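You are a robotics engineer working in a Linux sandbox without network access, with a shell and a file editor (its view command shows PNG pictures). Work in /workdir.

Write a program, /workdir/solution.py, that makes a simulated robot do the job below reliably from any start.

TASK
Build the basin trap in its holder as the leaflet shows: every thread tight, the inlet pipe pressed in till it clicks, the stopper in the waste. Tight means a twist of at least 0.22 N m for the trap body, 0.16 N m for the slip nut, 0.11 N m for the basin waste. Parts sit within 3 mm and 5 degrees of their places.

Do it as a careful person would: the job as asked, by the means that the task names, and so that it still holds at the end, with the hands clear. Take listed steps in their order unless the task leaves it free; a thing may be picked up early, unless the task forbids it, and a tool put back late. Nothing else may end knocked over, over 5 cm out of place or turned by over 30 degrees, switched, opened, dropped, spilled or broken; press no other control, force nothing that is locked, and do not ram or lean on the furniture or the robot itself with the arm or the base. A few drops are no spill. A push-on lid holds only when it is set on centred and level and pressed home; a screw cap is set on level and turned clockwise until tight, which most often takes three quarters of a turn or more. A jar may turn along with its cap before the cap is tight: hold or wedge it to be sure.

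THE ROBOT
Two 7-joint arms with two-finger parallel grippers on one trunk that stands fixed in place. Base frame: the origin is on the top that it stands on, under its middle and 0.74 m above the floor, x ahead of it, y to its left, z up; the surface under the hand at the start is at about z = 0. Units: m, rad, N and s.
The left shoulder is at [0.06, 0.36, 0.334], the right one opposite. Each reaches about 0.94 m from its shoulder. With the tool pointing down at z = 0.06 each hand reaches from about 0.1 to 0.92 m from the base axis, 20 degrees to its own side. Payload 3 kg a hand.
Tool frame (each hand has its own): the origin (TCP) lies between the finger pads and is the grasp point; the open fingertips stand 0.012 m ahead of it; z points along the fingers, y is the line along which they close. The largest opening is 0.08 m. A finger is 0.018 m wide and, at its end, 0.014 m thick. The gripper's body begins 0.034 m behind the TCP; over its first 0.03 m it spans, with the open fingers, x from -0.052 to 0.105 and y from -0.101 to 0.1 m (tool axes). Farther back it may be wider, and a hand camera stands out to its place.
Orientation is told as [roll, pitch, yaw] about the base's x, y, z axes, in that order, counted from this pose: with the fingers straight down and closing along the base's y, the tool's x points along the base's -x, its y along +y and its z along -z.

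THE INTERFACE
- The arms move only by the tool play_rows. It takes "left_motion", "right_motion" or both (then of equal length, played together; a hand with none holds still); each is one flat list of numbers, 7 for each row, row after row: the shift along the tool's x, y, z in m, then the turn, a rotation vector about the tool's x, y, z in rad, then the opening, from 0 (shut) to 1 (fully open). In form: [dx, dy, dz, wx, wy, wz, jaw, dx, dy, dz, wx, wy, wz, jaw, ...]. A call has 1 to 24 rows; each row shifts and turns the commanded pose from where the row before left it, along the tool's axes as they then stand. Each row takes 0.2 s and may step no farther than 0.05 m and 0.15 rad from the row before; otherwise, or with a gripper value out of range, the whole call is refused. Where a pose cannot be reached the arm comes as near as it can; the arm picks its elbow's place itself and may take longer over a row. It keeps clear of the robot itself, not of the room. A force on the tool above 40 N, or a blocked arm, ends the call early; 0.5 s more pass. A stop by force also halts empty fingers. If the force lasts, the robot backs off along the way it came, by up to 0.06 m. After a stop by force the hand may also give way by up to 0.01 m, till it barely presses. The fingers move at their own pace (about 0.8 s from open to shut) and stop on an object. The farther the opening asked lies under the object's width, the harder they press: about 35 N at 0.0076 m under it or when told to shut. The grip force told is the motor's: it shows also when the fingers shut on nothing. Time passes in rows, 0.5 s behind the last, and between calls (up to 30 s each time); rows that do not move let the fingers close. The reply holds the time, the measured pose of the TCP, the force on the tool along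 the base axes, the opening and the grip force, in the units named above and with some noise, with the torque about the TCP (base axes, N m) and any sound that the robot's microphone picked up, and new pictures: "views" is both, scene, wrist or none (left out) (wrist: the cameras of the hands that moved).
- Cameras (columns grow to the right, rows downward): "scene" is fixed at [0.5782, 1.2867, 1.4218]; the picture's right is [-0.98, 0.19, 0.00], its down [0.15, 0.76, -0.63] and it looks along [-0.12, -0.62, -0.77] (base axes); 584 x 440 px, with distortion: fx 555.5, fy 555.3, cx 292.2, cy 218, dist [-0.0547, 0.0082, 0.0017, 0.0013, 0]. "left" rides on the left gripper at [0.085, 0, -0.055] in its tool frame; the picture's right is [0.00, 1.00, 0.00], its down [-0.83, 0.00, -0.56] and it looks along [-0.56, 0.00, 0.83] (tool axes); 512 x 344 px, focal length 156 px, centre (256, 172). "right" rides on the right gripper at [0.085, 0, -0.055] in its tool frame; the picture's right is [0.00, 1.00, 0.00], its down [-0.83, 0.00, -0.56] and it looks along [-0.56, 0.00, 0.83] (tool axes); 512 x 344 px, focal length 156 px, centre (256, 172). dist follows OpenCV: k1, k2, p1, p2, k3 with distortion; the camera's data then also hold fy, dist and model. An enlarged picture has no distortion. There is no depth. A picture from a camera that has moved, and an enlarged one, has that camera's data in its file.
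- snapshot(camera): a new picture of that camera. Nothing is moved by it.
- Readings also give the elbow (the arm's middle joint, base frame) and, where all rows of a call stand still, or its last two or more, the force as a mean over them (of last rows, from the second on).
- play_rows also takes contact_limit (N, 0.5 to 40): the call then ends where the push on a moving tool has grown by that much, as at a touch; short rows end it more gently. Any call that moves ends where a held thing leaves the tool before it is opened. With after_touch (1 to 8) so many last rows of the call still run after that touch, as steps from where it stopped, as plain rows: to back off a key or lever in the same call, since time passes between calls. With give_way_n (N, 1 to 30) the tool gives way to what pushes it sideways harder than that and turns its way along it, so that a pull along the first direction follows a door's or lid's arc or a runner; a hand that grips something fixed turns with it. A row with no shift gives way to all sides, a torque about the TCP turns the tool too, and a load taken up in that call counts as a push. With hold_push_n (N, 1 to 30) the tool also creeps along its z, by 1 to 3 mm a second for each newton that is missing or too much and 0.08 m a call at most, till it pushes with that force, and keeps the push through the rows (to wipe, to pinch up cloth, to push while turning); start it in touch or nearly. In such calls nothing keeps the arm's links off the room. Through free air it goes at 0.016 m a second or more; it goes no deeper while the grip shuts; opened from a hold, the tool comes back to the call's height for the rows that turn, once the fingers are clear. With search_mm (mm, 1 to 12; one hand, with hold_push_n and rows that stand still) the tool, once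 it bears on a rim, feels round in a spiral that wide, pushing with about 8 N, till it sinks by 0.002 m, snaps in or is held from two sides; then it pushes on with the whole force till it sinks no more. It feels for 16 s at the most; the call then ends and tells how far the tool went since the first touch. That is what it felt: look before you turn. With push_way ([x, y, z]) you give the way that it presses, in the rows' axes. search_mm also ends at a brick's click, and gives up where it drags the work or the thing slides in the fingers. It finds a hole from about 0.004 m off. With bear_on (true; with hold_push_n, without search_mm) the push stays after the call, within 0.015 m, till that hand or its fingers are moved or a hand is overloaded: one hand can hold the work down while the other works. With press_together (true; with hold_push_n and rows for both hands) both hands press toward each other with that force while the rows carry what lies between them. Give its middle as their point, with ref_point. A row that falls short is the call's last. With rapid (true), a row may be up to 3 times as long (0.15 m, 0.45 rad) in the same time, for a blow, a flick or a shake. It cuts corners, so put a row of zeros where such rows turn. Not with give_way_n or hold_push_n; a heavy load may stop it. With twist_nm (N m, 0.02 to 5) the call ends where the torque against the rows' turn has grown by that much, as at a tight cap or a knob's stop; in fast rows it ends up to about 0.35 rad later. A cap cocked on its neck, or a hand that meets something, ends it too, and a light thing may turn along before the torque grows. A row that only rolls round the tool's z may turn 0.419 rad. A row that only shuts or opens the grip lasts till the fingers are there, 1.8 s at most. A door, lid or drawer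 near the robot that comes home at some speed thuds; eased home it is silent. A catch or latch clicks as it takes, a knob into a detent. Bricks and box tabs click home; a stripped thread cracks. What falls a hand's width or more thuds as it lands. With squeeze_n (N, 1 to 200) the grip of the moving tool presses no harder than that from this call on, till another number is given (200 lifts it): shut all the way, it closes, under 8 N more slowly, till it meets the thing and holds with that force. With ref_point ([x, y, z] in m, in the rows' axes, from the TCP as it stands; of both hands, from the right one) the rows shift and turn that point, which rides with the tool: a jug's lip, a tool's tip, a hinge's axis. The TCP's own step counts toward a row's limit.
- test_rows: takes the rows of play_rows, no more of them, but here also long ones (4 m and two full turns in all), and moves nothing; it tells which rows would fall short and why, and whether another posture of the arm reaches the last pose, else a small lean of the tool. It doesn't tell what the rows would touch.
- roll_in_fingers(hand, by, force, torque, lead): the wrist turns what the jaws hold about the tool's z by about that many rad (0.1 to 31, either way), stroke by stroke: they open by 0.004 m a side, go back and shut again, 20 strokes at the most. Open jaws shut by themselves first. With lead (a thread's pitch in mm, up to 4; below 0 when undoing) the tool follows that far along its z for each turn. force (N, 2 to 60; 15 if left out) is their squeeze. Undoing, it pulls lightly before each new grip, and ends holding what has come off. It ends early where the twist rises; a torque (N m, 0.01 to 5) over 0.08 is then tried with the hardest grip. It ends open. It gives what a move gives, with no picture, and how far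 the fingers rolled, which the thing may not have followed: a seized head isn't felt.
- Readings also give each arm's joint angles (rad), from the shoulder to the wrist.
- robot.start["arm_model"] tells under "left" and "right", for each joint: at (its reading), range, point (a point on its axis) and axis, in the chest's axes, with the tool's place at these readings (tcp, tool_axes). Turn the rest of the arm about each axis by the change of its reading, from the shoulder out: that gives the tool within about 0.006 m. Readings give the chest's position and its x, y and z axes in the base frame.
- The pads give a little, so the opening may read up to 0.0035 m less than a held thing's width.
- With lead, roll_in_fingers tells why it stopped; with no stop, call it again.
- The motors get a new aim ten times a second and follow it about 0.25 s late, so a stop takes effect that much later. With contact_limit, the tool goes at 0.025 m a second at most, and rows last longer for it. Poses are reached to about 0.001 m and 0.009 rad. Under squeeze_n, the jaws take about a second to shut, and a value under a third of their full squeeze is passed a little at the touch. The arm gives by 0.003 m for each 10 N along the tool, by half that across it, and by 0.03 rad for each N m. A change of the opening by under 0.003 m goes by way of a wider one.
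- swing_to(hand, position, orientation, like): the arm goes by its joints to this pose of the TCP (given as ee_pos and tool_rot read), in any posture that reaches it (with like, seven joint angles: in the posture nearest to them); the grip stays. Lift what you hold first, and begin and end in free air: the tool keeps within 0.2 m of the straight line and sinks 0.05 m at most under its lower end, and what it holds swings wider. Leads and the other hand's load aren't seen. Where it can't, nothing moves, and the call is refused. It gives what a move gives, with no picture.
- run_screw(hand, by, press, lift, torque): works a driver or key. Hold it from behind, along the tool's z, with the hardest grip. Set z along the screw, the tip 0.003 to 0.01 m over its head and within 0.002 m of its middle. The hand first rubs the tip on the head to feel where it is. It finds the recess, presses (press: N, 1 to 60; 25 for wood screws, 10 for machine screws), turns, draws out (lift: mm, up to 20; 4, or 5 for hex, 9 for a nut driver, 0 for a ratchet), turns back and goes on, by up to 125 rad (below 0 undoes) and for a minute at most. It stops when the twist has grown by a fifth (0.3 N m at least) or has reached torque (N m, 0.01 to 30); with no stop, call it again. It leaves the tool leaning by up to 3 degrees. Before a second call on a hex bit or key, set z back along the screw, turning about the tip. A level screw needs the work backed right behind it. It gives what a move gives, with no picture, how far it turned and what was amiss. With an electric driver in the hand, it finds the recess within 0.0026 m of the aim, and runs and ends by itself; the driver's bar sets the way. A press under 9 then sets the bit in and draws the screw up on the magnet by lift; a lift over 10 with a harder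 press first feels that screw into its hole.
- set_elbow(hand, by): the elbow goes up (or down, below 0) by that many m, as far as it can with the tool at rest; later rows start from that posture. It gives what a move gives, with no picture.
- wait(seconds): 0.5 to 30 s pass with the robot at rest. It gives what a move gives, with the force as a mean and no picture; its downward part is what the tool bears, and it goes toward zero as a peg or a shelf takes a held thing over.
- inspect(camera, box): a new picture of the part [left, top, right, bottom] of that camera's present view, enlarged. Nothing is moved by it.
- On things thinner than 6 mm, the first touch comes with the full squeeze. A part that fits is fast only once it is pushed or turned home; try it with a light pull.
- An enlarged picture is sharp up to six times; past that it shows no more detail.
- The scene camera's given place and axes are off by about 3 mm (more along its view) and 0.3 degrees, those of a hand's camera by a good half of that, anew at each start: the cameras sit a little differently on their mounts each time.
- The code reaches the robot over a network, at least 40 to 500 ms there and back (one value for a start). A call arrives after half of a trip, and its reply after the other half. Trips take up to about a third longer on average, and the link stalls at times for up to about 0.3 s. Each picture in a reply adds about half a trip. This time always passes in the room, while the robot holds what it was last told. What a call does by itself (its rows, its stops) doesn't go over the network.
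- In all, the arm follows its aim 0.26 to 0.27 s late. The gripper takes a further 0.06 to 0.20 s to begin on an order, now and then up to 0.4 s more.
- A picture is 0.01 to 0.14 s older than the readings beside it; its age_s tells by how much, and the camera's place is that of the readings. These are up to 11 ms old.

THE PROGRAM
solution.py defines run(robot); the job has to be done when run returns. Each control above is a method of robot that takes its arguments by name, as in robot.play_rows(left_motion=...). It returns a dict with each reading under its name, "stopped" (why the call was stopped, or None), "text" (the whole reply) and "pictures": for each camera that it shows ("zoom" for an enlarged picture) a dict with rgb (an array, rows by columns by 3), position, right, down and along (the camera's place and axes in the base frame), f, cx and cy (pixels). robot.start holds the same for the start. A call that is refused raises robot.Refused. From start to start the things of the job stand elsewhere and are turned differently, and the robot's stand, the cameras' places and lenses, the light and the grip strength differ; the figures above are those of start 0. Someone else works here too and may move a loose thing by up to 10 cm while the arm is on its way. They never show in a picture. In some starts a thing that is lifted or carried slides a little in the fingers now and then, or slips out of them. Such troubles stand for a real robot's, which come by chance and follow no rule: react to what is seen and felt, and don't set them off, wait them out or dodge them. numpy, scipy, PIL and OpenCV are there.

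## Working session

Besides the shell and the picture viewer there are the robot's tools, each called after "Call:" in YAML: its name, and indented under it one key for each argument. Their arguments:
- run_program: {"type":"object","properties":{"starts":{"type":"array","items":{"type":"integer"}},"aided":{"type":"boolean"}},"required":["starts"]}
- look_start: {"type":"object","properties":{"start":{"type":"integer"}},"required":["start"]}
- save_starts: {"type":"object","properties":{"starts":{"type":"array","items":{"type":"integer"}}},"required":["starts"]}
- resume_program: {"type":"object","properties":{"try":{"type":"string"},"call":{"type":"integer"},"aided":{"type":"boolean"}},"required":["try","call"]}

Start 0 reads:
time: 0.0
left_ee_pos: [0.3648, 0.564, 0.3107]
left_tool_rot: [0.0, 0.0, 0.0]
left_ft_force: [0.4, -0.5, 0.5]
left_torque: [0.02, 0.0, 0.01]
left_opening: 0.08
left_grip_force: 0.0
left_joint angles: [-0.607, -0.541, 0.017, 2.66, 0.01, 1.023, -0.599]
left_elbow: [-0.0183, 0.306, 0.6468]
right_ee_pos: [0.5725, 0.0151, 0.2849]
right_tool_rot: [0.0, 0.0, 0.0]
right_ft_force: [0.5, -0.3, 0.9]
right_torque: [0.06, 0.01, 0.01]
right_opening: 0.0796
right_grip_force: 0.1
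right_joint angles: [0.536, 0.304, 0.106, 1.789, -0.037, 1.051, 0.654]
right_elbow: [0.2066, -0.262, 0.613]
chest position: [-0.0003, -0.0, 0.3339]
chest axes: [[1.0, 0.0002, 0.0], [-0.0002, 1.0, 0.0], [0.0, 0.0, 1.0]]
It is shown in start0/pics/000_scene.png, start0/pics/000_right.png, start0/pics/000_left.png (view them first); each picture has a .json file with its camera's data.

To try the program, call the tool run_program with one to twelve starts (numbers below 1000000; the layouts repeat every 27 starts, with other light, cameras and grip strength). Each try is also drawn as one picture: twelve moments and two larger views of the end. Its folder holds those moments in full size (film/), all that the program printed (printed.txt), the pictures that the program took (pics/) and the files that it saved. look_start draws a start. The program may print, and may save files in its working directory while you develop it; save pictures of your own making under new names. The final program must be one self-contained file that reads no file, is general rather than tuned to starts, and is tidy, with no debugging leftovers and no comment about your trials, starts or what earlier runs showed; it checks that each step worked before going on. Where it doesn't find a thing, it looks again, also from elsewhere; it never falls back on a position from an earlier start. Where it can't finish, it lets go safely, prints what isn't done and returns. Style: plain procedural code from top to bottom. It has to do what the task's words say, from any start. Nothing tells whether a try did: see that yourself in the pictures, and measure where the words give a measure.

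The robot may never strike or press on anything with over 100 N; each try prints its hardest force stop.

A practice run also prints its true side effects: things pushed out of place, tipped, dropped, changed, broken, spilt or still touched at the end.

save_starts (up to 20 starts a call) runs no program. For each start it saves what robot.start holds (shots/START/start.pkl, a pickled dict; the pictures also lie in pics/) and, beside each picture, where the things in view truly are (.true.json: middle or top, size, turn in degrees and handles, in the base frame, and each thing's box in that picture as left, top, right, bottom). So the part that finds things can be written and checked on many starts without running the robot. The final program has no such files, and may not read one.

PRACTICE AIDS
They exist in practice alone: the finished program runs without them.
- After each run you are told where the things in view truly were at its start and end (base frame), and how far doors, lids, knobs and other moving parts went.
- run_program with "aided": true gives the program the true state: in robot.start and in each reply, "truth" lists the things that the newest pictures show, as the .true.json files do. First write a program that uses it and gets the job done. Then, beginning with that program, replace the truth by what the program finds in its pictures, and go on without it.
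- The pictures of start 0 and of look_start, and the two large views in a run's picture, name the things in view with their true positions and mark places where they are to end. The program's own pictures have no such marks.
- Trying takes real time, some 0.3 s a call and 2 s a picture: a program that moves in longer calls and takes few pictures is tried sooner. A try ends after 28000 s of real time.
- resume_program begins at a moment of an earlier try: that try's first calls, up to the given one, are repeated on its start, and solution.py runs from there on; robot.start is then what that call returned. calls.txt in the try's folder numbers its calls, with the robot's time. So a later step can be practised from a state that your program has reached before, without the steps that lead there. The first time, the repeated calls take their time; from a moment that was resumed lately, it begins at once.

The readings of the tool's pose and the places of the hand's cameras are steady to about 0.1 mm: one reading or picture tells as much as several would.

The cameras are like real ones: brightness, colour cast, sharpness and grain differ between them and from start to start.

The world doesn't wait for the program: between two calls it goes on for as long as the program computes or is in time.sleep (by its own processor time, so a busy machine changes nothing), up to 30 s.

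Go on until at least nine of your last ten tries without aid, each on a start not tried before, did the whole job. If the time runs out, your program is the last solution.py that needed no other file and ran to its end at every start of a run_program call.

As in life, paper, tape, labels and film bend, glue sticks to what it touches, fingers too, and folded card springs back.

```bash
cd /workdir; ls -laR . | head -50; cat start0/pics/*.json; nproc; free -g; python3 -V
```

```text
.:
total 16
drwxr-xr-x  4 agent agent 4096 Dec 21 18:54 .
drwxr-xr-x 22 root  root  4096 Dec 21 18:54 ..
drwxr-xr-x  2 agent agent 4096 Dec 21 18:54 pics
drwxr-xr-x  3 agent agent 4096 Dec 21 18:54 start0

./pics:
total 8
drwxr-xr-x 2 agent agent 4096 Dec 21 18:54 .
drwxr-xr-x 4 agent agent 4096 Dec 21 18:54 ..

./start0:
total 12
drwxr-xr-x 3 agent agent 4096 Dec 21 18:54 .
drwxr-xr-x 4 agent agent 4096 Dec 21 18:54 ..
drwxr-xr-x 2 agent agent 4096 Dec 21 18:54 pics

./start0/pics:
total 812
drwxr-xr-x 2 agent agent   4096 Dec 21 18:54 .
drwxr-xr-x 3 agent agent   4096 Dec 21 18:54 ..
-rw-r--r-- 1 agent agent    197 Jan  1  1970 000_left.json
-rw-r--r-- 1 agent agent 225609 Jan  1  1970 000_left.png
-rw-r--r-- 1 agent agent    196 Jan  1  1970 000_right.json
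-rw-r--r-- 1 agent agent 241450 Jan  1  1970 000_right.png
-rw-r--r-- 1 agent agent    275 Jan  1  1970 000_scene.json
-rw-r--r-- 1 agent agent 338741 Jan  1  1970 000_scene.png
{"position": [0.2794, 0.5646, 0.3651], "right": [-0.0009, 1.0, -0.0014], "down": [0.8275, 0.0015, 0.5616], "along": [0.5616, -0.0006, -0.8275], "f": 156.2, "cx": 256.0, "cy": 172.0, "age_s": 0.032}{"position": [0.488, 0.0149, 0.3388], "right": [-0.0007, 1.0, -0.0014], "down": [0.8274, 0.0014, 0.5616], "along": [0.5616, -0.0008, -0.8274], "f": 156.2, "cx": 256.0, "cy": 172.0, "age_s": 0.019}{"position": [0.5782, 1.2867, 1.4218], "right": [-0.9823, 0.1874, 0.0], "down": [0.1452, 0.7612, -0.632], "along": [-0.1184, -0.6208, -0.7749], "f": 555.5, "cx": 292.2, "cy": 218.0, "fy": 555.3, "dist": [-0.0547, 0.0082, 0.0017, 0.0013, 0], "model": "radial", "age_s": 0.024}2
               total        used        free      shared  buff/cache   available
Mem:               3           0           3           0           0           3
Swap:              0           0           0
Python 3.13.15
```

View /workdir/start0/pics/000_scene.png

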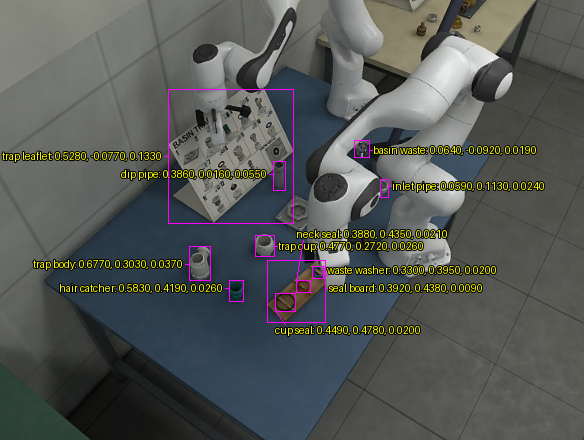

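View /workdir/start0/pics/000_right.png

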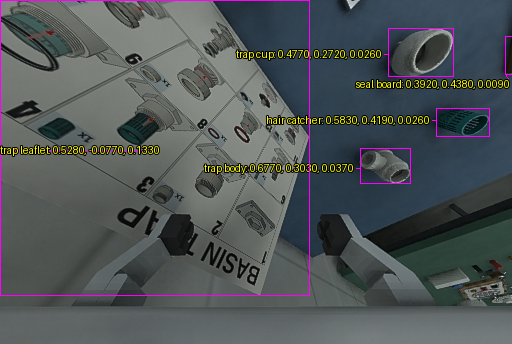

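View /workdir/start0/pics/000_left.png

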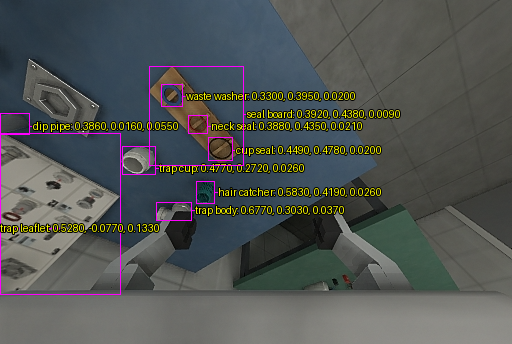

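Call:
save_starts:
  starts: [0,1,2,3,4,5,6,7,8,9,10,11,12,13,14,15,16,17,18,19]

```text
shots/0: start.pkl, pics/000_scene.true.json, pics/000_right.true.json, pics/000_left.true.json
shots/1: start.pkl, pics/000_scene.true.json, pics/000_right.true.json, pics/000_left.true.json
shots/2: start.pkl, pics/000_scene.true.json, pics/000_right.true.json, pics/000_left.true.json
shots/3: start.pkl, pics/000_scene.true.json, pics/000_right.true.json, pics/000_left.true.json
shots/4: start.pkl, pics/000_scene.true.json, pics/000_right.true.json, pics/000_left.true.json
shots/5: start.pkl, pics/000_scene.true.json, pics/000_right.true.json, pics/000_left.true.json
shots/6: start.pkl, pics/000_scene.true.json, pics/000_right.true.json, pics/000_left.true.json
shots/7: start.pkl, pics/000_scene.true.json, pics/000_right.true.json, pics/000_left.true.json
shots/8: start.pkl, pics/000_scene.true.json, pics/000_right.true.json, pics/000_left.true.json
shots/9: start.pkl, pics/000_scene.true.json, pics/000_right.true.json, pics/000_left.true.json
shots/10: start.pkl, pics/000_scene.true.json, pics/000_right.true.json, pics/000_left.true.json
shots/11: start.pkl, pics/000_scene.true.json, pics/000_right.true.json, pics/000_left.true.json
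shots/12: start.pkl, pics/000_scene.true.json, pics/000_right.true.json, pics/000_left.true.json
shots/13: start.pkl, pics/000_scene.true.json, pics/000_right.true.json, pics/000_left.true.json
shots/14: start.pkl, pics/000_scene.true.json, pics/000_right.true.json, pics/000_left.true.json
shots/15: start.pkl, pics/000_scene.true.json, pics/000_right.true.json, pics/000_left.true.json
shots/16: start.pkl, pics/000_scene.true.json, pics/000_right.true.json, pics/000_left.true.json
shots/17: start.pkl, pics/000_scene.true.json, pics/000_right.true.json, pics/000_left.true.json
shots/18: start.pkl, pics/000_scene.true.json, pics/000_right.true.json, pics/000_left.true.json
shots/19: start.pkl, pics/000_scene.true.json, pics/000_right.true.json, pics/000_left.true.json
```

```bash
cd /workdir; cat > solution.py <<'EOF'
import pickle
def run(robot):
    print(robot.start.keys())
    print(robot.start['text'])
    print(robot.start.get('truth'))
    print(robot.start.get('arm_model'))
    print([m for m in dir(robot) if not m.startswith('__')])
    r = robot.inspect(camera='scene', box=[160,80,300,230])
    print(r['text'])
    print({k:(v if k!='rgb' else v.shape) for k,v in r['pictures']['zoom'].items()})
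    r = robot.inspect(camera='right', box=[0,0,160,150])
    r = robot.inspect(camera='right', box=[130,0,310,150])
    r = robot.inspect(camera='right', box=[130,130,310,300])
    r = robot.inspect(camera='scene', box=[180,220,330,330])
    r = robot.inspect(camera='scene', box=[260,120,400,240])
EOF
```

```text
(no output)
```

Call:
run_program:
  starts: [0]
  aided: true

```text
start 0: the program ran to its end; ended at 3 s after 6 calls; force stops 0; side effects: none; picture: runs/002_start0/film.png
truly, at the start (base frame, m): trap cup middle [0.477, 0.272, 0.026], turned -36.0 degrees; hair catcher middle [0.583, 0.419, 0.026], turned -76.0 degrees; cup seal middle [0.449, 0.478, 0.02], turned -145.0 degrees; dip pipe middle [0.386, 0.016, 0.055], turned 174.0 degrees; neck seal middle [0.388, 0.435, 0.021], turned -145.0 degrees; waste washer middle [0.33, 0.395, 0.02], turned -145.0 degrees; trap body middle [0.677, 0.303, 0.037], turned -110.0 degrees; inlet pipe middle [0.059, 0.113, 0.024], turned 59.0 degrees; basin waste middle [0.064, -0.092, 0.019], turned -30.0 degrees; trap leaflet middle [0.528, -0.077, 0.133], turned -139.0 degrees; seal board middle [0.392, 0.438, 0.009], turned -145.0 degrees
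truly, at the end (base frame, m): trap cup middle [0.477, 0.272, 0.026], turned -36.0 degrees; hair catcher middle [0.583, 0.419, 0.026], turned -76.0 degrees; cup seal middle [0.449, 0.478, 0.02], turned -145.0 degrees; dip pipe middle [0.386, 0.016, 0.055], turned 174.0 degrees; neck seal middle [0.388, 0.435, 0.021], turned -145.0 degrees; waste washer middle [0.33, 0.395, 0.02], turned -145.0 degrees; trap body middle [0.677, 0.303, 0.037], turned -110.0 degrees; inlet pipe middle [0.059, 0.113, 0.024], turned 59.0 degrees; basin waste middle [0.064, -0.092, 0.019], turned -30.0 degrees; trap leaflet middle [0.528, -0.077, 0.133], turned -139.0 degrees; seal board middle [0.392, 0.438, 0.009], turned -145.0 degrees
 'foot_top_z': [0.0, 0.074]}, {'name': 'inlet pipe', 'centre': [0.059, 0.113, 0.024], 'size': [0.05, 0.05, 0.048], 'yaw': 59.0, 'tilt': 0, 'foot_top_z': [0.0, 0.048]}, {'name': 'basin waste', 'centre': [0.064, -0.092, 0.019], 'size': [0.058, 0.058, 0.037], 'yaw': -30.0, 'tilt': 0, 'foot_top_z': [0.0, 0.037]}, {'name': 'trap leaflet', 'centre': [0.528, -0.077, 0.133], 'size': [0.42, 0.193, 0.265], 'yaw': -139.0, 'tilt': 0, 'foot_top_z': [0.0, 0.265]}, {'name': 'seal board', 'centre': [0.392, 0.438, 0.009], 'size': [0.22, 0.076, 0.018], 'yaw': -145.0, 'tilt': 0, 'foot_top_z': [0.0, 0.018]}]
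{'left': {'at': [-0.60807, -0.54088, 0.01763, 2.65936, 0.01065, 1.02311, -0.5983], 'range': [[-2.86234, 2.86234], [-1.72788, 1.72788], [-2.86234, 2.86234], [0.10472, 3.03687], [-2.86234, 2.86234], [-0.57596, 3.12414], [-3.64774, 2.07694]], 'point': [[0.06, 0.36, 0.0], [0.06, 0.36, 0.0], [-0.0735, 0.2671, 0.2709], [-0.0147, 0.3063, 0.3134], [0.2922, 0.5145, 0.1839], [0.2922, 0.5145, 0.1839], [0.3649, 0.564, 0.0769]], 'axis': [[0.0, 0.0, -1.0], [-0.5713, 0.8207, 0.0], [0.4225, 0.2941, -0.8573], [-0.5589, 0.8292, 0.009], [-0.7053, -0.481, 0.5208], [-0.5635, 0.8261, 0.0], [0.0001, 0.0001, 1.0]], 'slides': [False, False, False, False, False, False, False], 'tcp': [0.3648, 0.564, -0.0231], 'tool_axes': [[-1.0, -0.0002, 0.0001], [-0.0002, 1.0, -0.0001], [-0.0001, -0.0001, -1.0]]}, 'right': {'at': [0.53529, 0.30386, 0.10699, 1.78826, -0.03683, 1.05139, 0.65537], 'range': [[-2.86234, 2.86234], [-1.72788, 1.72788], [-2.86234, 2.86234], [0.10472, 3.03687], [-2.86234, 2.86234], [-0.57596, 3.12414], [-3.64774, 2.07694]], 'point': [[0.06, -0.36, 0.0], [0.06, -0.36, 0.0], [0.1413, -0.3118, 0.3016], [0.2042, -0.2643, 0.277], [0.5027, -0.0385, 0.1579], [0.5027, -0.0385, 0.1579], [0.5725, 0.0151, 0.0509]], 'axis': [[0.0, 0.0, 1.0], [-0.51, 0.8602, 0.0], [0.2574, 0.1526, 0.9542], [-0.5947, 0.8033, 0.0319], [0.6881, 0.5292, -0.4964], [-0.6096, 0.7927, 0.0], [0.0, -0.0001, -1.0]], 'slides': [False, False, False, False, False, False, False], 'tcp': [0.5725, 0.0151, -0.0491], 'tool_axes': [[-1.0, -0.0002, 0.0], [-0.0002, 1.0, -0.0001], [0.0, -0.0001, -1.0]]}}
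['Refused', '_answer', '_n', 'start']
2.93 times; it has an f, cx and cy of its own
{'position': array([0.5782, 1.2867, 1.4218]), 'right': array([-0.9823,  0.1874,  0.    ]), 'down': array([ 0.1452,  0.7612, -0.632 ]), 'along': array([-0.1184, -0.6208, -0.7749]), 'f': 1625.6, 'cx': 475.6, 'cy': 407.6, 'age_s': 0.019, 'rgb': (443, 584, 3)}
```

```bash
cd /workdir; ls -R runs | head -50; cat runs/002_start0/printed.txt | head -60; cat runs/002_start0/calls.txt
```

```text
runs:
002_start0

runs/002_start0:
calls.txt
film
film.png
pics
printed.txt
solution.py

runs/002_start0/film:
00_0s.png
01_0s.png
02_0s.png
03_0s.png
04_0s.png
05_0s.png
06_3s.png
07_3s.png
08_3s.png
09_3s.png
10_3s.png
11_3s.png

runs/002_start0/pics:
000_left.json
000_left.png
000_right.json
000_right.png
000_scene.json
000_scene.png
001_zoom.json
001_zoom.png
002_zoom.json
002_zoom.png
003_zoom.json
003_zoom.png
004_zoom.json
004_zoom.png
005_zoom.json
005_zoom.png
006_zoom.json
006_zoom.png
dict_keys(['stopped', 'text', 'time', 'left_ee_pos', 'left_tool_rot', 'left_ft_force', 'left_torque', 'left_opening', 'left_grip_force', 'left_joint angles', 'left_elbow', 'right_ee_pos', 'right_tool_rot', 'right_ft_force', 'right_torque', 'right_opening', 'right_grip_force', 'right_joint angles', 'right_elbow', 'chest position', 'chest axes', 'truth', 'pictures', 'arm_model'])
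time: 0.0
left_ee_pos: [0.3648, 0.564, 0.3107]
left_tool_rot: [0.0, 0.0, 0.0]
left_ft_force: [0.4, -0.5, 0.5]
left_torque: [0.02, 0.0, 0.01]
left_opening: 0.08
left_grip_force: 0.0
left_joint angles: [-0.607, -0.541, 0.017, 2.66, 0.01, 1.023, -0.599]
left_elbow: [-0.0183, 0.306, 0.6468]
right_ee_pos: [0.5725, 0.0151, 0.2849]
right_tool_rot: [0.0, 0.0, 0.0]
right_ft_force: [0.5, -0.3, 0.9]
right_torque: [0.06, 0.01, 0.01]
right_opening: 0.0796
right_grip_force: 0.1
right_joint angles: [0.536, 0.304, 0.106, 1.789, -0.037, 1.051, 0.654]
right_elbow: [0.2066, -0.262, 0.613]
chest position: [-0.0003, -0.0, 0.3339]
chest axes: [[1.0, 0.0002, 0.0], [-0.0002, 1.0, 0.0], [0.0, 0.0, 1.0]]
[{'name': 'trap cup', 'centre': [0.477, 0.272, 0.026], 'size': [0.058, 0.058, 0.052], 'yaw': -36.0, 'tilt': 0, 'foot_top_z': [0.0, 0.052]}, {'name': 'hair catcher', 'centre': [0.583, 0.419, 0.026], 'size': [0.04, 0.04, 0.052], 'yaw': -76.0, 'tilt': 0, 'foot_top_z': [0.0, 0.052]}, {'name': 'cup seal', 'centre': [0.449, 0.478, 0.02], 'size': [0.058, 0.058, 0.004], 'yaw': -145.0, 'tilt': 0, 'foot_top_z': [0.018, 0.022]}, {'name': 'dip pipe', 'centre': [0.386, 0.016, 0.055], 'size': [0.039, 0.039, 0.11], 'yaw': 174.0, 'tilt': 0, 'foot_top_z': [0.0, 0.11]}, {'name': 'neck seal', 'centre': [0.388, 0.435, 0.021], 'size': [0.039, 0.039, 0.006], 'yaw': -145.0, 'tilt': 0, 'foot_top_z': [0.018, 0.024]}, {'name': 'waste washer', 'centre': [0.33, 0.395, 0.02], 'size': [0.041, 0.041, 0.004], 'yaw': -145.0, 'tilt': 0, 'foot_top_z': [0.018, 0.022]}, {'name': 'trap body', 'centre': [0.677, 0.303, 0.037], 'size': [0.086, 0.059, 0.074], 'yaw': -110.0, 'tilt': 0, 'foot_top_z': [0.0, 0.074]}, {'name': 'inlet pipe', 'centre': [0.059, 0.113, 0.024], 'size': [0.05, 0.05, 0.048], 'yaw': 59.0, 'tilt': 0, 'foot_top_z': [0.0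, 0.048]}, {'name': 'basin waste', 'centre': [0.064, -0.092, 0.019], 'size': [0.058, 0.058, 0.037], 'yaw': -30.0, 'tilt': 0, 'foot_top_z': [0.0, 0.037]}, {'name': 'trap leaflet', 'centre': [0.528, -0.077, 0.133], 'size': [0.42, 0.193, 0.265], 'yaw': -139.0, 'tilt': 0, 'foot_top_z': [0.0, 0.265]}, {'name': 'seal board', 'centre': [0.392, 0.438, 0.009], 'size': [0.22, 0.076, 0.018], 'yaw': -145.0, 'tilt': 0, 'foot_top_z': [0.0, 0.018]}]
{'left': {'at': [-0.60807, -0.54088, 0.01763, 2.65936, 0.01065, 1.02311, -0.5983], 'range': [[-2.86234, 2.86234], [-1.72788, 1.72788], [-2.86234, 2.86234], [0.10472, 3.03687], [-2.86234, 2.86234], [-0.57596, 3.12414], [-3.64774, 2.07694]], 'point': [[0.06, 0.36, 0.0], [0.06, 0.36, 0.0], [-0.0735, 0.2671, 0.2709], [-0.0147, 0.3063, 0.3134], [0.2922, 0.5145, 0.1839], [0.2922, 0.5145, 0.1839], [0.3649, 0.564, 0.0769]], 'axis': [[0.0, 0.0, -1.0], [-0.5713, 0.8207, 0.0], [0.4225, 0.2941, -0.8573], [-0.5589, 0.8292, 0.009], [-0.7053, -0.481, 0.5208], [-0.5635, 0.8261, 0.0], [0.0001, 0.0001, 1.0]], 'slides': [False, False, False, False, False, False, False], 'tcp': [0.3648, 0.564, -0.0231], 'tool_axes': [[-1.0, -0.0002, 0.0001], [-0.0002, 1.0, -0.0001], [-0.0001, -0.0001, -1.0]]}, 'right': {'at': [0.53529, 0.30386, 0.10699, 1.78826, -0.03683, 1.05139, 0.65537], 'range': [[-2.86234, 2.86234], [-1.72788, 1.72788], [-2.86234, 2.86234], [0.10472, 3.03687], [-2.86234, 2.86234], [-0.57596, 3.12414], [-3.64774, 2.07694]], 'point': [[0.06, -0.36, 0.0], [0.06, -0.36, 0.0], [0.1413, -0.3118, 0.3016], [0.2042, -0.2643, 0.277], [0.5027, -0.0385, 0.1579], [0.5027, -0.0385, 0.1579], [0.5725, 0.0151, 0.0509]], 'axis': [[0.0, 0.0, 1.0], [-0.51, 0.8602, 0.0], [0.2574, 0.1526, 0.9542], [-0.5947, 0.8033, 0.0319], [0.6881, 0.5292, -0.4964], [-0.6096, 0.7927, 0.0], [0.0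, -0.0001, -1.0]], 'slides': [False, False, False, False, False, False, False], 'tcp': [0.5725, 0.0151, -0.0491], 'tool_axes': [[-1.0, -0.0002, 0.0], [-0.0002, 1.0, -0.0001], [0.0, -0.0001, -1.0]]}}
['Refused', '_answer', '_n', 'start']
2.93 times; it has an f, cx and cy of its own
{'position': array([0.5782, 1.2867, 1.4218]), 'right': array([-0.9823,  0.1874,  0.    ]), 'down': array([ 0.1452,  0.7612, -0.632 ]), 'along': array([-0.1184, -0.6208, -0.7749]), 'f': 1625.6, 'cx': 475.6, 'cy': 407.6, 'age_s': 0.019, 'rgb': (443, 584, 3)}
1 0.2 s inspect
2 0.7 s inspect
3 1.2 s inspect
4 1.7 s inspect
5 2.2 s inspect
6 2.7 s inspect
```

View /workdir/runs/002_start0/film.png

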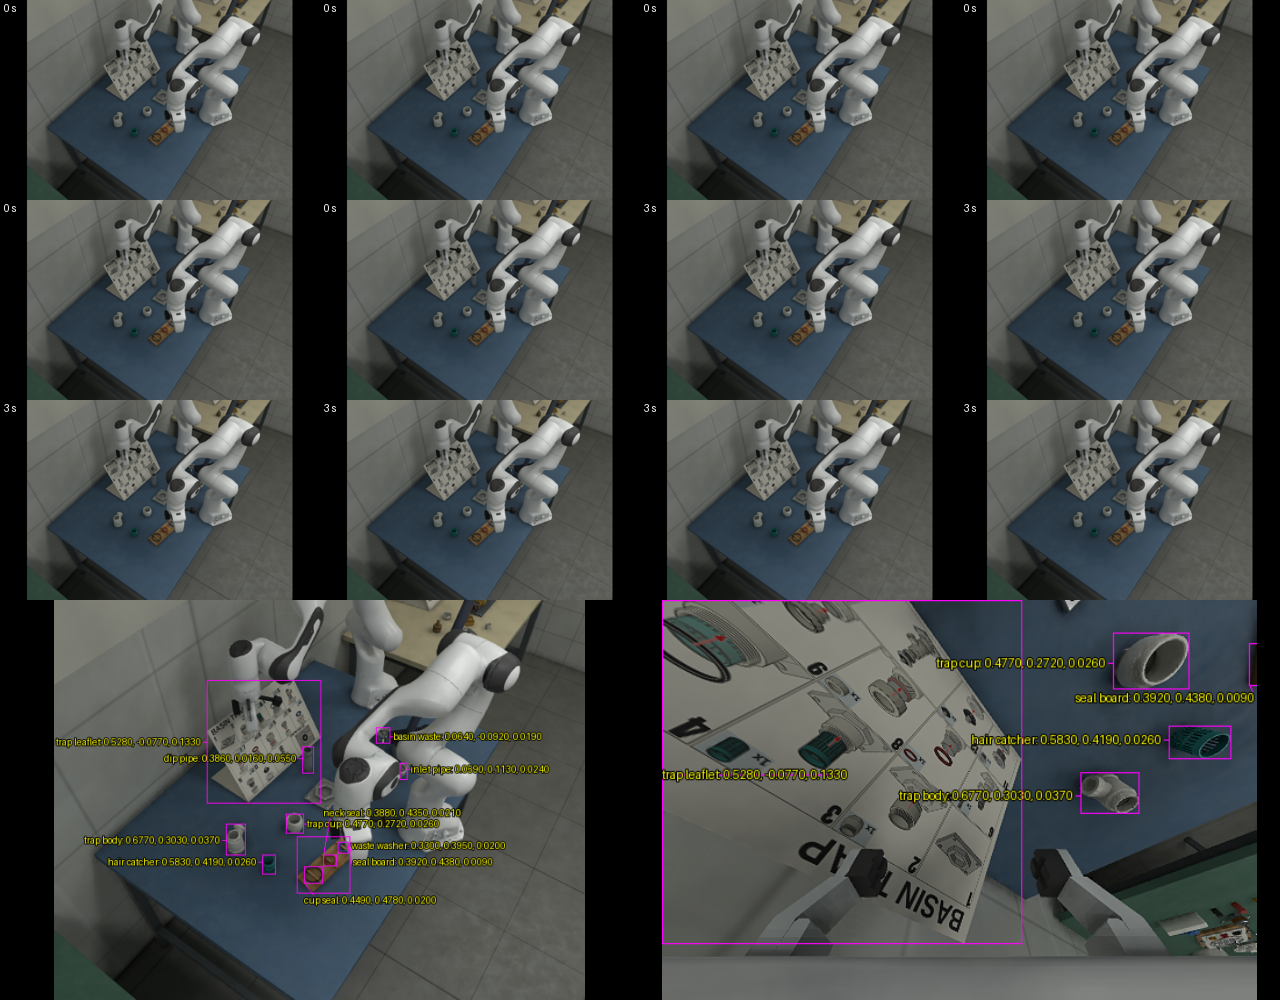

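```bash
cd /workdir; mkdir -p tmp; cat > mont.py <<'EOF'
import sys
from PIL import Image, ImageDraw
def mont(files, out, cols=3, scale=1.0, label=True):
    ims=[Image.open(f).convert('RGB') for f in files]
    w=int(max(i.width for i in ims)*scale); h=int(max(i.height for i in ims)*scale)
    rows=(len(ims)+cols-1)//cols
    M=Image.new('RGB',(w*cols,h*rows))
    for k,(i,f) in enumerate(zip(ims,files)):
        i=i.resize((int(i.width*scale),int(i.height*scale)),Image.LANCZOS)
        if label: ImageDraw.Draw(i).text((3,3),f[-32:],fill=(255,255,0))
        M.paste(i,((k%cols)*w,(k//cols)*h))
    M.save(out)
if __name__=='__main__':
    mont(sys.argv[4:],sys.argv[1],int(sys.argv[2]),float(sys.argv[3]))
EOF
python3 mont.py tmp/a.png 3 1 runs/002_start0/pics/00[1-6]_zoom.png
python3 mont.py tmp/b.png 3 1 shots/{1,2,3,4,5,6,7,8,9}/pics/000_scene.png
python3 - <<'EOF'
import json,glob
for s in range(20):
    d={}
    for c in ['scene','left','right']:
        t=json.load(open(f'shots/{s}/pics/000_{c}.true.json'))
        if s==0 and c=='scene': print(t)
        for o in (t if isinstance(t,list) else t.get('things',t)):
            d[o['name']]=o
    print(s, '; '.join(f"{k} {v['centre'][0]:.2f},{v['centre'][1]:.2f}" for k,v in sorted(d.items())))
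EOF
```

```text
{'time_s': 0.0, 'things': [{'name': 'trap cup', 'centre': [0.477, 0.272, 0.026], 'size': [0.058, 0.058, 0.052], 'yaw': -36.0, 'tilt': 0, 'foot_top_z': [0.0, 0.052], 'box': [255, 235, 274, 256]}, {'name': 'hair catcher', 'centre': [0.583, 0.419, 0.026], 'size': [0.04, 0.04, 0.052], 'yaw': -76.0, 'tilt': 0, 'foot_top_z': [0.0, 0.052], 'box': [229, 280, 243, 301]}, {'name': 'cup seal', 'centre': [0.449, 0.478, 0.02], 'size': [0.058, 0.058, 0.004], 'yaw': -145.0, 'tilt': 0, 'foot_top_z': [0.018, 0.022], 'box': [275, 293, 295, 311]}, {'name': 'dip pipe', 'centre': [0.386, 0.016, 0.055], 'size': [0.039, 0.039, 0.11], 'yaw': 174.0, 'tilt': 0, 'foot_top_z': [0.0, 0.11], 'box': [273, 161, 285, 190]}, {'name': 'neck seal', 'centre': [0.388, 0.435, 0.021], 'size': [0.039, 0.039, 0.006], 'yaw': -145.0, 'tilt': 0, 'foot_top_z': [0.018, 0.024], 'box': [296, 280, 310, 292]}, {'name': 'waste washer', 'centre': [0.33, 0.395, 0.02], 'size': [0.041, 0.041, 0.004], 'yaw': -145.0, 'tilt': 0, 'foot_top_z': [0.018, 0.022], 'box': [312, 266, 323, 278]}, {'name': 'trap body', 'centre': [0.677, 0.303, 0.037], 'size': [0.086, 0.059, 0.074], 'yaw': -110.0, 'tilt': 0, 'foot_top_z': [0.0, 0.074], 'box': [189, 246, 210, 280]}, {'name': 'inlet pipe', 'centre': [0.059, 0.113, 0.024], 'size': [0.05, 0.05, 0.048], 'yaw': 59.0, 'tilt': 0, 'foot_top_z': [0.0, 0.048], 'box': [380, 179, 388, 197]}, {'name': 'basin waste', 'centre': [0.064, -0.092, 0.019], 'size': [0.058, 0.058, 0.037], 'yaw': -30.0, 'tilt': 0, 'foot_top_z': [0.0, 0.037], 'box': [354, 140, 369, 157]}, {'name': 'trap leaflet', 'centre': [0.528, -0.077, 0.133], 'size': [0.42, 0.193, 0.265], 'yaw': -139.0, 'tilt': 0, 'foot_top_z': [0.0, 0.265], 'box': [168, 89, 293, 223]}, {'name': 'seal board', 'centre': [0.392, 0.438, 0.009], 'size':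 [0.22, 0.076, 0.018], 'yaw': -145.0, 'tilt': 0, 'foot_top_z': [0.0, 0.018], 'box': [267, 260, 325, 322]}]}
0 basin waste 0.06,-0.09; cup seal 0.45,0.48; dip pipe 0.39,0.02; hair catcher 0.58,0.42; inlet pipe 0.06,0.11; neck seal 0.39,0.43; seal board 0.39,0.44; trap body 0.68,0.30; trap cup 0.48,0.27; trap leaflet 0.53,-0.08; waste washer 0.33,0.40
1 basin waste 0.10,-0.17; cup seal 0.26,0.23; dip pipe 0.41,-0.31; hair catcher 0.08,0.16; inlet pipe 0.49,-0.26; neck seal 0.26,0.16; seal board 0.26,0.16; slip nut 0.48,0.05; trap body 0.37,0.34; trap cup 0.25,-0.12; trap leaflet 0.68,-0.09; waste stopper 0.16,0.08; waste washer 0.25,0.09
2 basin waste 0.24,0.02; cup seal 0.44,0.44; dip pipe 0.19,-0.15; hair catcher 0.48,0.26; inlet pipe 0.08,0.21; neck seal 0.39,0.39; seal board 0.39,0.39; slip nut 0.20,0.17; trap body 0.69,0.28; trap cup 0.42,0.17; trap leaflet 0.58,-0.05; waste stopper 0.38,0.02; waste washer 0.34,0.34
3 basin waste 0.36,-0.11; cup seal 0.23,0.32; dip pipe 0.42,-0.23; hair catcher 0.28,-0.08; inlet pipe 0.16,0.08; neck seal 0.22,0.24; slip nut 0.37,0.14; trap body 0.36,0.26; trap cup 0.38,0.38; trap leaflet 0.62,0.08; waste stopper 0.19,-0.10; waste washer 0.21,0.17
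4 basin waste 0.18,-0.04; cup seal 0.31,0.36; dip pipe 0.48,-0.21; hair catcher 0.43,0.34; inlet pipe 0.33,-0.17; neck seal 0.31,0.29; seal board 0.31,0.29; slip nut 0.29,-0.07; trap body 0.45,0.49; trap cup 0.42,0.16; trap leaflet 0.65,0.13; waste stopper 0.19,-0.16; waste washer 0.31,0.22
5 basin waste 0.17,-0.21; cup seal 0.40,0.36; dip pipe 0.20,-0.09; hair catcher 0.54,0.29; inlet pipe 0.13,0.19; neck seal 0.34,0.33; seal board 0.34,0.33; slip nut 0.18,0.01; trap body 0.45,0.46; trap cup 0.60,0.41; trap leaflet 0.56,-0.02; waste stopper 0.34,0.00; waste washer 0.28,0.29
6 basin waste 0.11,0.08; cup seal 0.32,0.43; dip pipe 0.29,-0.09; hair catcher 0.09,0.24; inlet pipe 0.47,0.01; neck seal 0.30,0.35; seal board 0.30,0.36; slip nut 0.18,0.17; trap body 0.43,0.56; trap cup 0.46,0.19; trap leaflet 0.65,0.22; waste stopper 0.34,0.03; waste washer 0.28,0.29
7 basin waste 0.25,0.12; cup seal 0.35,0.43; dip pipe 0.23,-0.01; hair catcher 0.49,0.19; inlet pipe 0.08,0.09; neck seal 0.33,0.35; seal board 0.33,0.36; slip nut 0.32,0.01; trap body 0.63,0.42; trap cup 0.45,0.27; trap leaflet 0.47,-0.12; waste stopper 0.14,0.03; waste washer 0.32,0.29
8 basin waste 0.17,0.14; cup seal 0.36,0.47; dip pipe 0.38,0.08; hair catcher 0.47,0.36; inlet pipe 0.22,-0.04; neck seal 0.32,0.41; seal board 0.32,0.41; slip nut 0.27,0.21; trap body 0.64,0.28; trap cup 0.48,0.23; trap leaflet 0.54,-0.05; waste stopper 0.30,0.02; waste washer 0.28,0.35
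9 basin waste 0.17,-0.11; cup seal 0.31,0.32; dip pipe 0.33,-0.12; hair catcher 0.34,0.50; inlet pipe 0.45,-0.20; neck seal 0.32,0.25; seal board 0.32,0.25; slip nut 0.46,-0.07; trap body 0.48,0.30; trap cup 0.20,0.07; trap leaflet 0.63,-0.03; waste stopper 0.16,0.23; waste washer 0.33,0.18
10 basin waste 0.44,0.08; cup seal 0.53,0.36; dip pipe 0.15,0.18; hair catcher 0.28,0.34; inlet pipe 0.25,0.08; neck seal 0.48,0.31; seal board 0.48,0.31; slip nut 0.16,-0.04; trap body 0.35,0.51; trap cup 0.68,0.28; trap leaflet 0.56,-0.01; waste stopper 0.21,-0.19; waste washer 0.42,0.26
11 basin waste 0.17,-0.14; cup seal 0.25,0.35; dip pipe 0.34,-0.20; hair catcher 0.22,0.03; inlet pipe 0.32,-0.09; neck seal 0.22,0.28; slip nut 0.46,0.07; trap body 0.28,0.48; trap cup 0.44,0.27; trap leaflet 0.66,0.06; waste stopper 0.14,0.08; waste washer 0.19,0.22
12 basin waste 0.27,-0.07; cup seal 0.39,0.41; dip pipe 0.06,-0.12; hair catcher 0.39,0.10; inlet pipe 0.18,-0.10; neck seal 0.37,0.34; seal board 0.37,0.34; slip nut 0.17,0.16; trap body 0.46,0.18; trap cup 0.60,0.16; trap leaflet 0.49,-0.17; waste stopper 0.19,-0.00; waste washer 0.35,0.27
13 basin waste 0.19,0.14; cup seal 0.55,0.38; dip pipe 0.20,0.02; hair catcher 0.28,0.38; neck seal 0.49,0.34; seal board 0.49,0.34; slip nut 0.19,-0.07; trap body 0.43,0.05; trap cup 0.38,0.53; trap leaflet 0.52,-0.14; waste stopper 0.28,0.23; waste washer 0.43,0.30
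14 basin waste 0.18,-0.01; cup seal 0.35,0.36; dip pipe 0.26,-0.10; hair catcher 0.55,0.19; inlet pipe 0.17,0.19; neck seal 0.30,0.29; seal board 0.31,0.30; slip nut 0.34,-0.03; trap body 0.47,0.28; trap cup 0.42,0.14; trap leaflet 0.57,-0.10; waste washer 0.26,0.24
15 basin waste 0.26,-0.07; cup seal 0.13,0.23; dip pipe 0.36,-0.12; hair catcher 0.40,0.51; inlet pipe 0.28,0.03; neck seal 0.15,0.16; slip nut 0.26,0.18; trap body 0.52,0.34; trap cup 0.46,0.11; trap leaflet 0.65,0.02; waste stopper 0.45,-0.01; waste washer 0.16,0.09
16 basin waste 0.37,-0.28; cup seal 0.31,0.24; dip pipe 0.27,-0.08; hair catcher 0.48,-0.03; inlet pipe 0.38,-0.10; neck seal 0.27,0.17; seal board 0.28,0.18; trap body 0.46,0.06; trap cup 0.44,0.20; trap leaflet 0.64,-0.02; waste washer 0.24,0.11
17 basin waste 0.06,0.09; cup seal 0.34,0.42; dip pipe 0.24,-0.06; hair catcher 0.49,0.36; inlet pipe 0.05,-0.23; neck seal 0.31,0.36; seal board 0.31,0.36; slip nut 0.40,0.20; trap body 0.55,0.29; trap cup 0.13,0.19; trap leaflet 0.43,-0.22; waste stopper 0.18,0.12; waste washer 0.28,0.29
18 basin waste 0.30,0.01; cup seal 0.42,0.46; dip pipe 0.14,0.05; hair catcher 0.45,0.28; inlet pipe 0.27,0.26; neck seal 0.35,0.43; seal board 0.36,0.43; slip nut 0.20,-0.17; trap body 0.69,0.23; trap cup 0.48,0.18; trap leaflet 0.51,-0.08; waste stopper 0.20,0.12; waste washer 0.29,0.40
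19 basin waste 0.11,0.06; cup seal 0.22,0.29; dip pipe 0.21,-0.02; hair catcher 0.20,0.06; inlet pipe 0.43,-0.02; neck seal 0.23,0.22; slip nut 0.36,-0.13; trap body 0.44,0.34; trap cup 0.36,0.21; trap leaflet 0.61,-0.11; waste stopper 0.27,-0.17; waste washer 0.25,0.15
```

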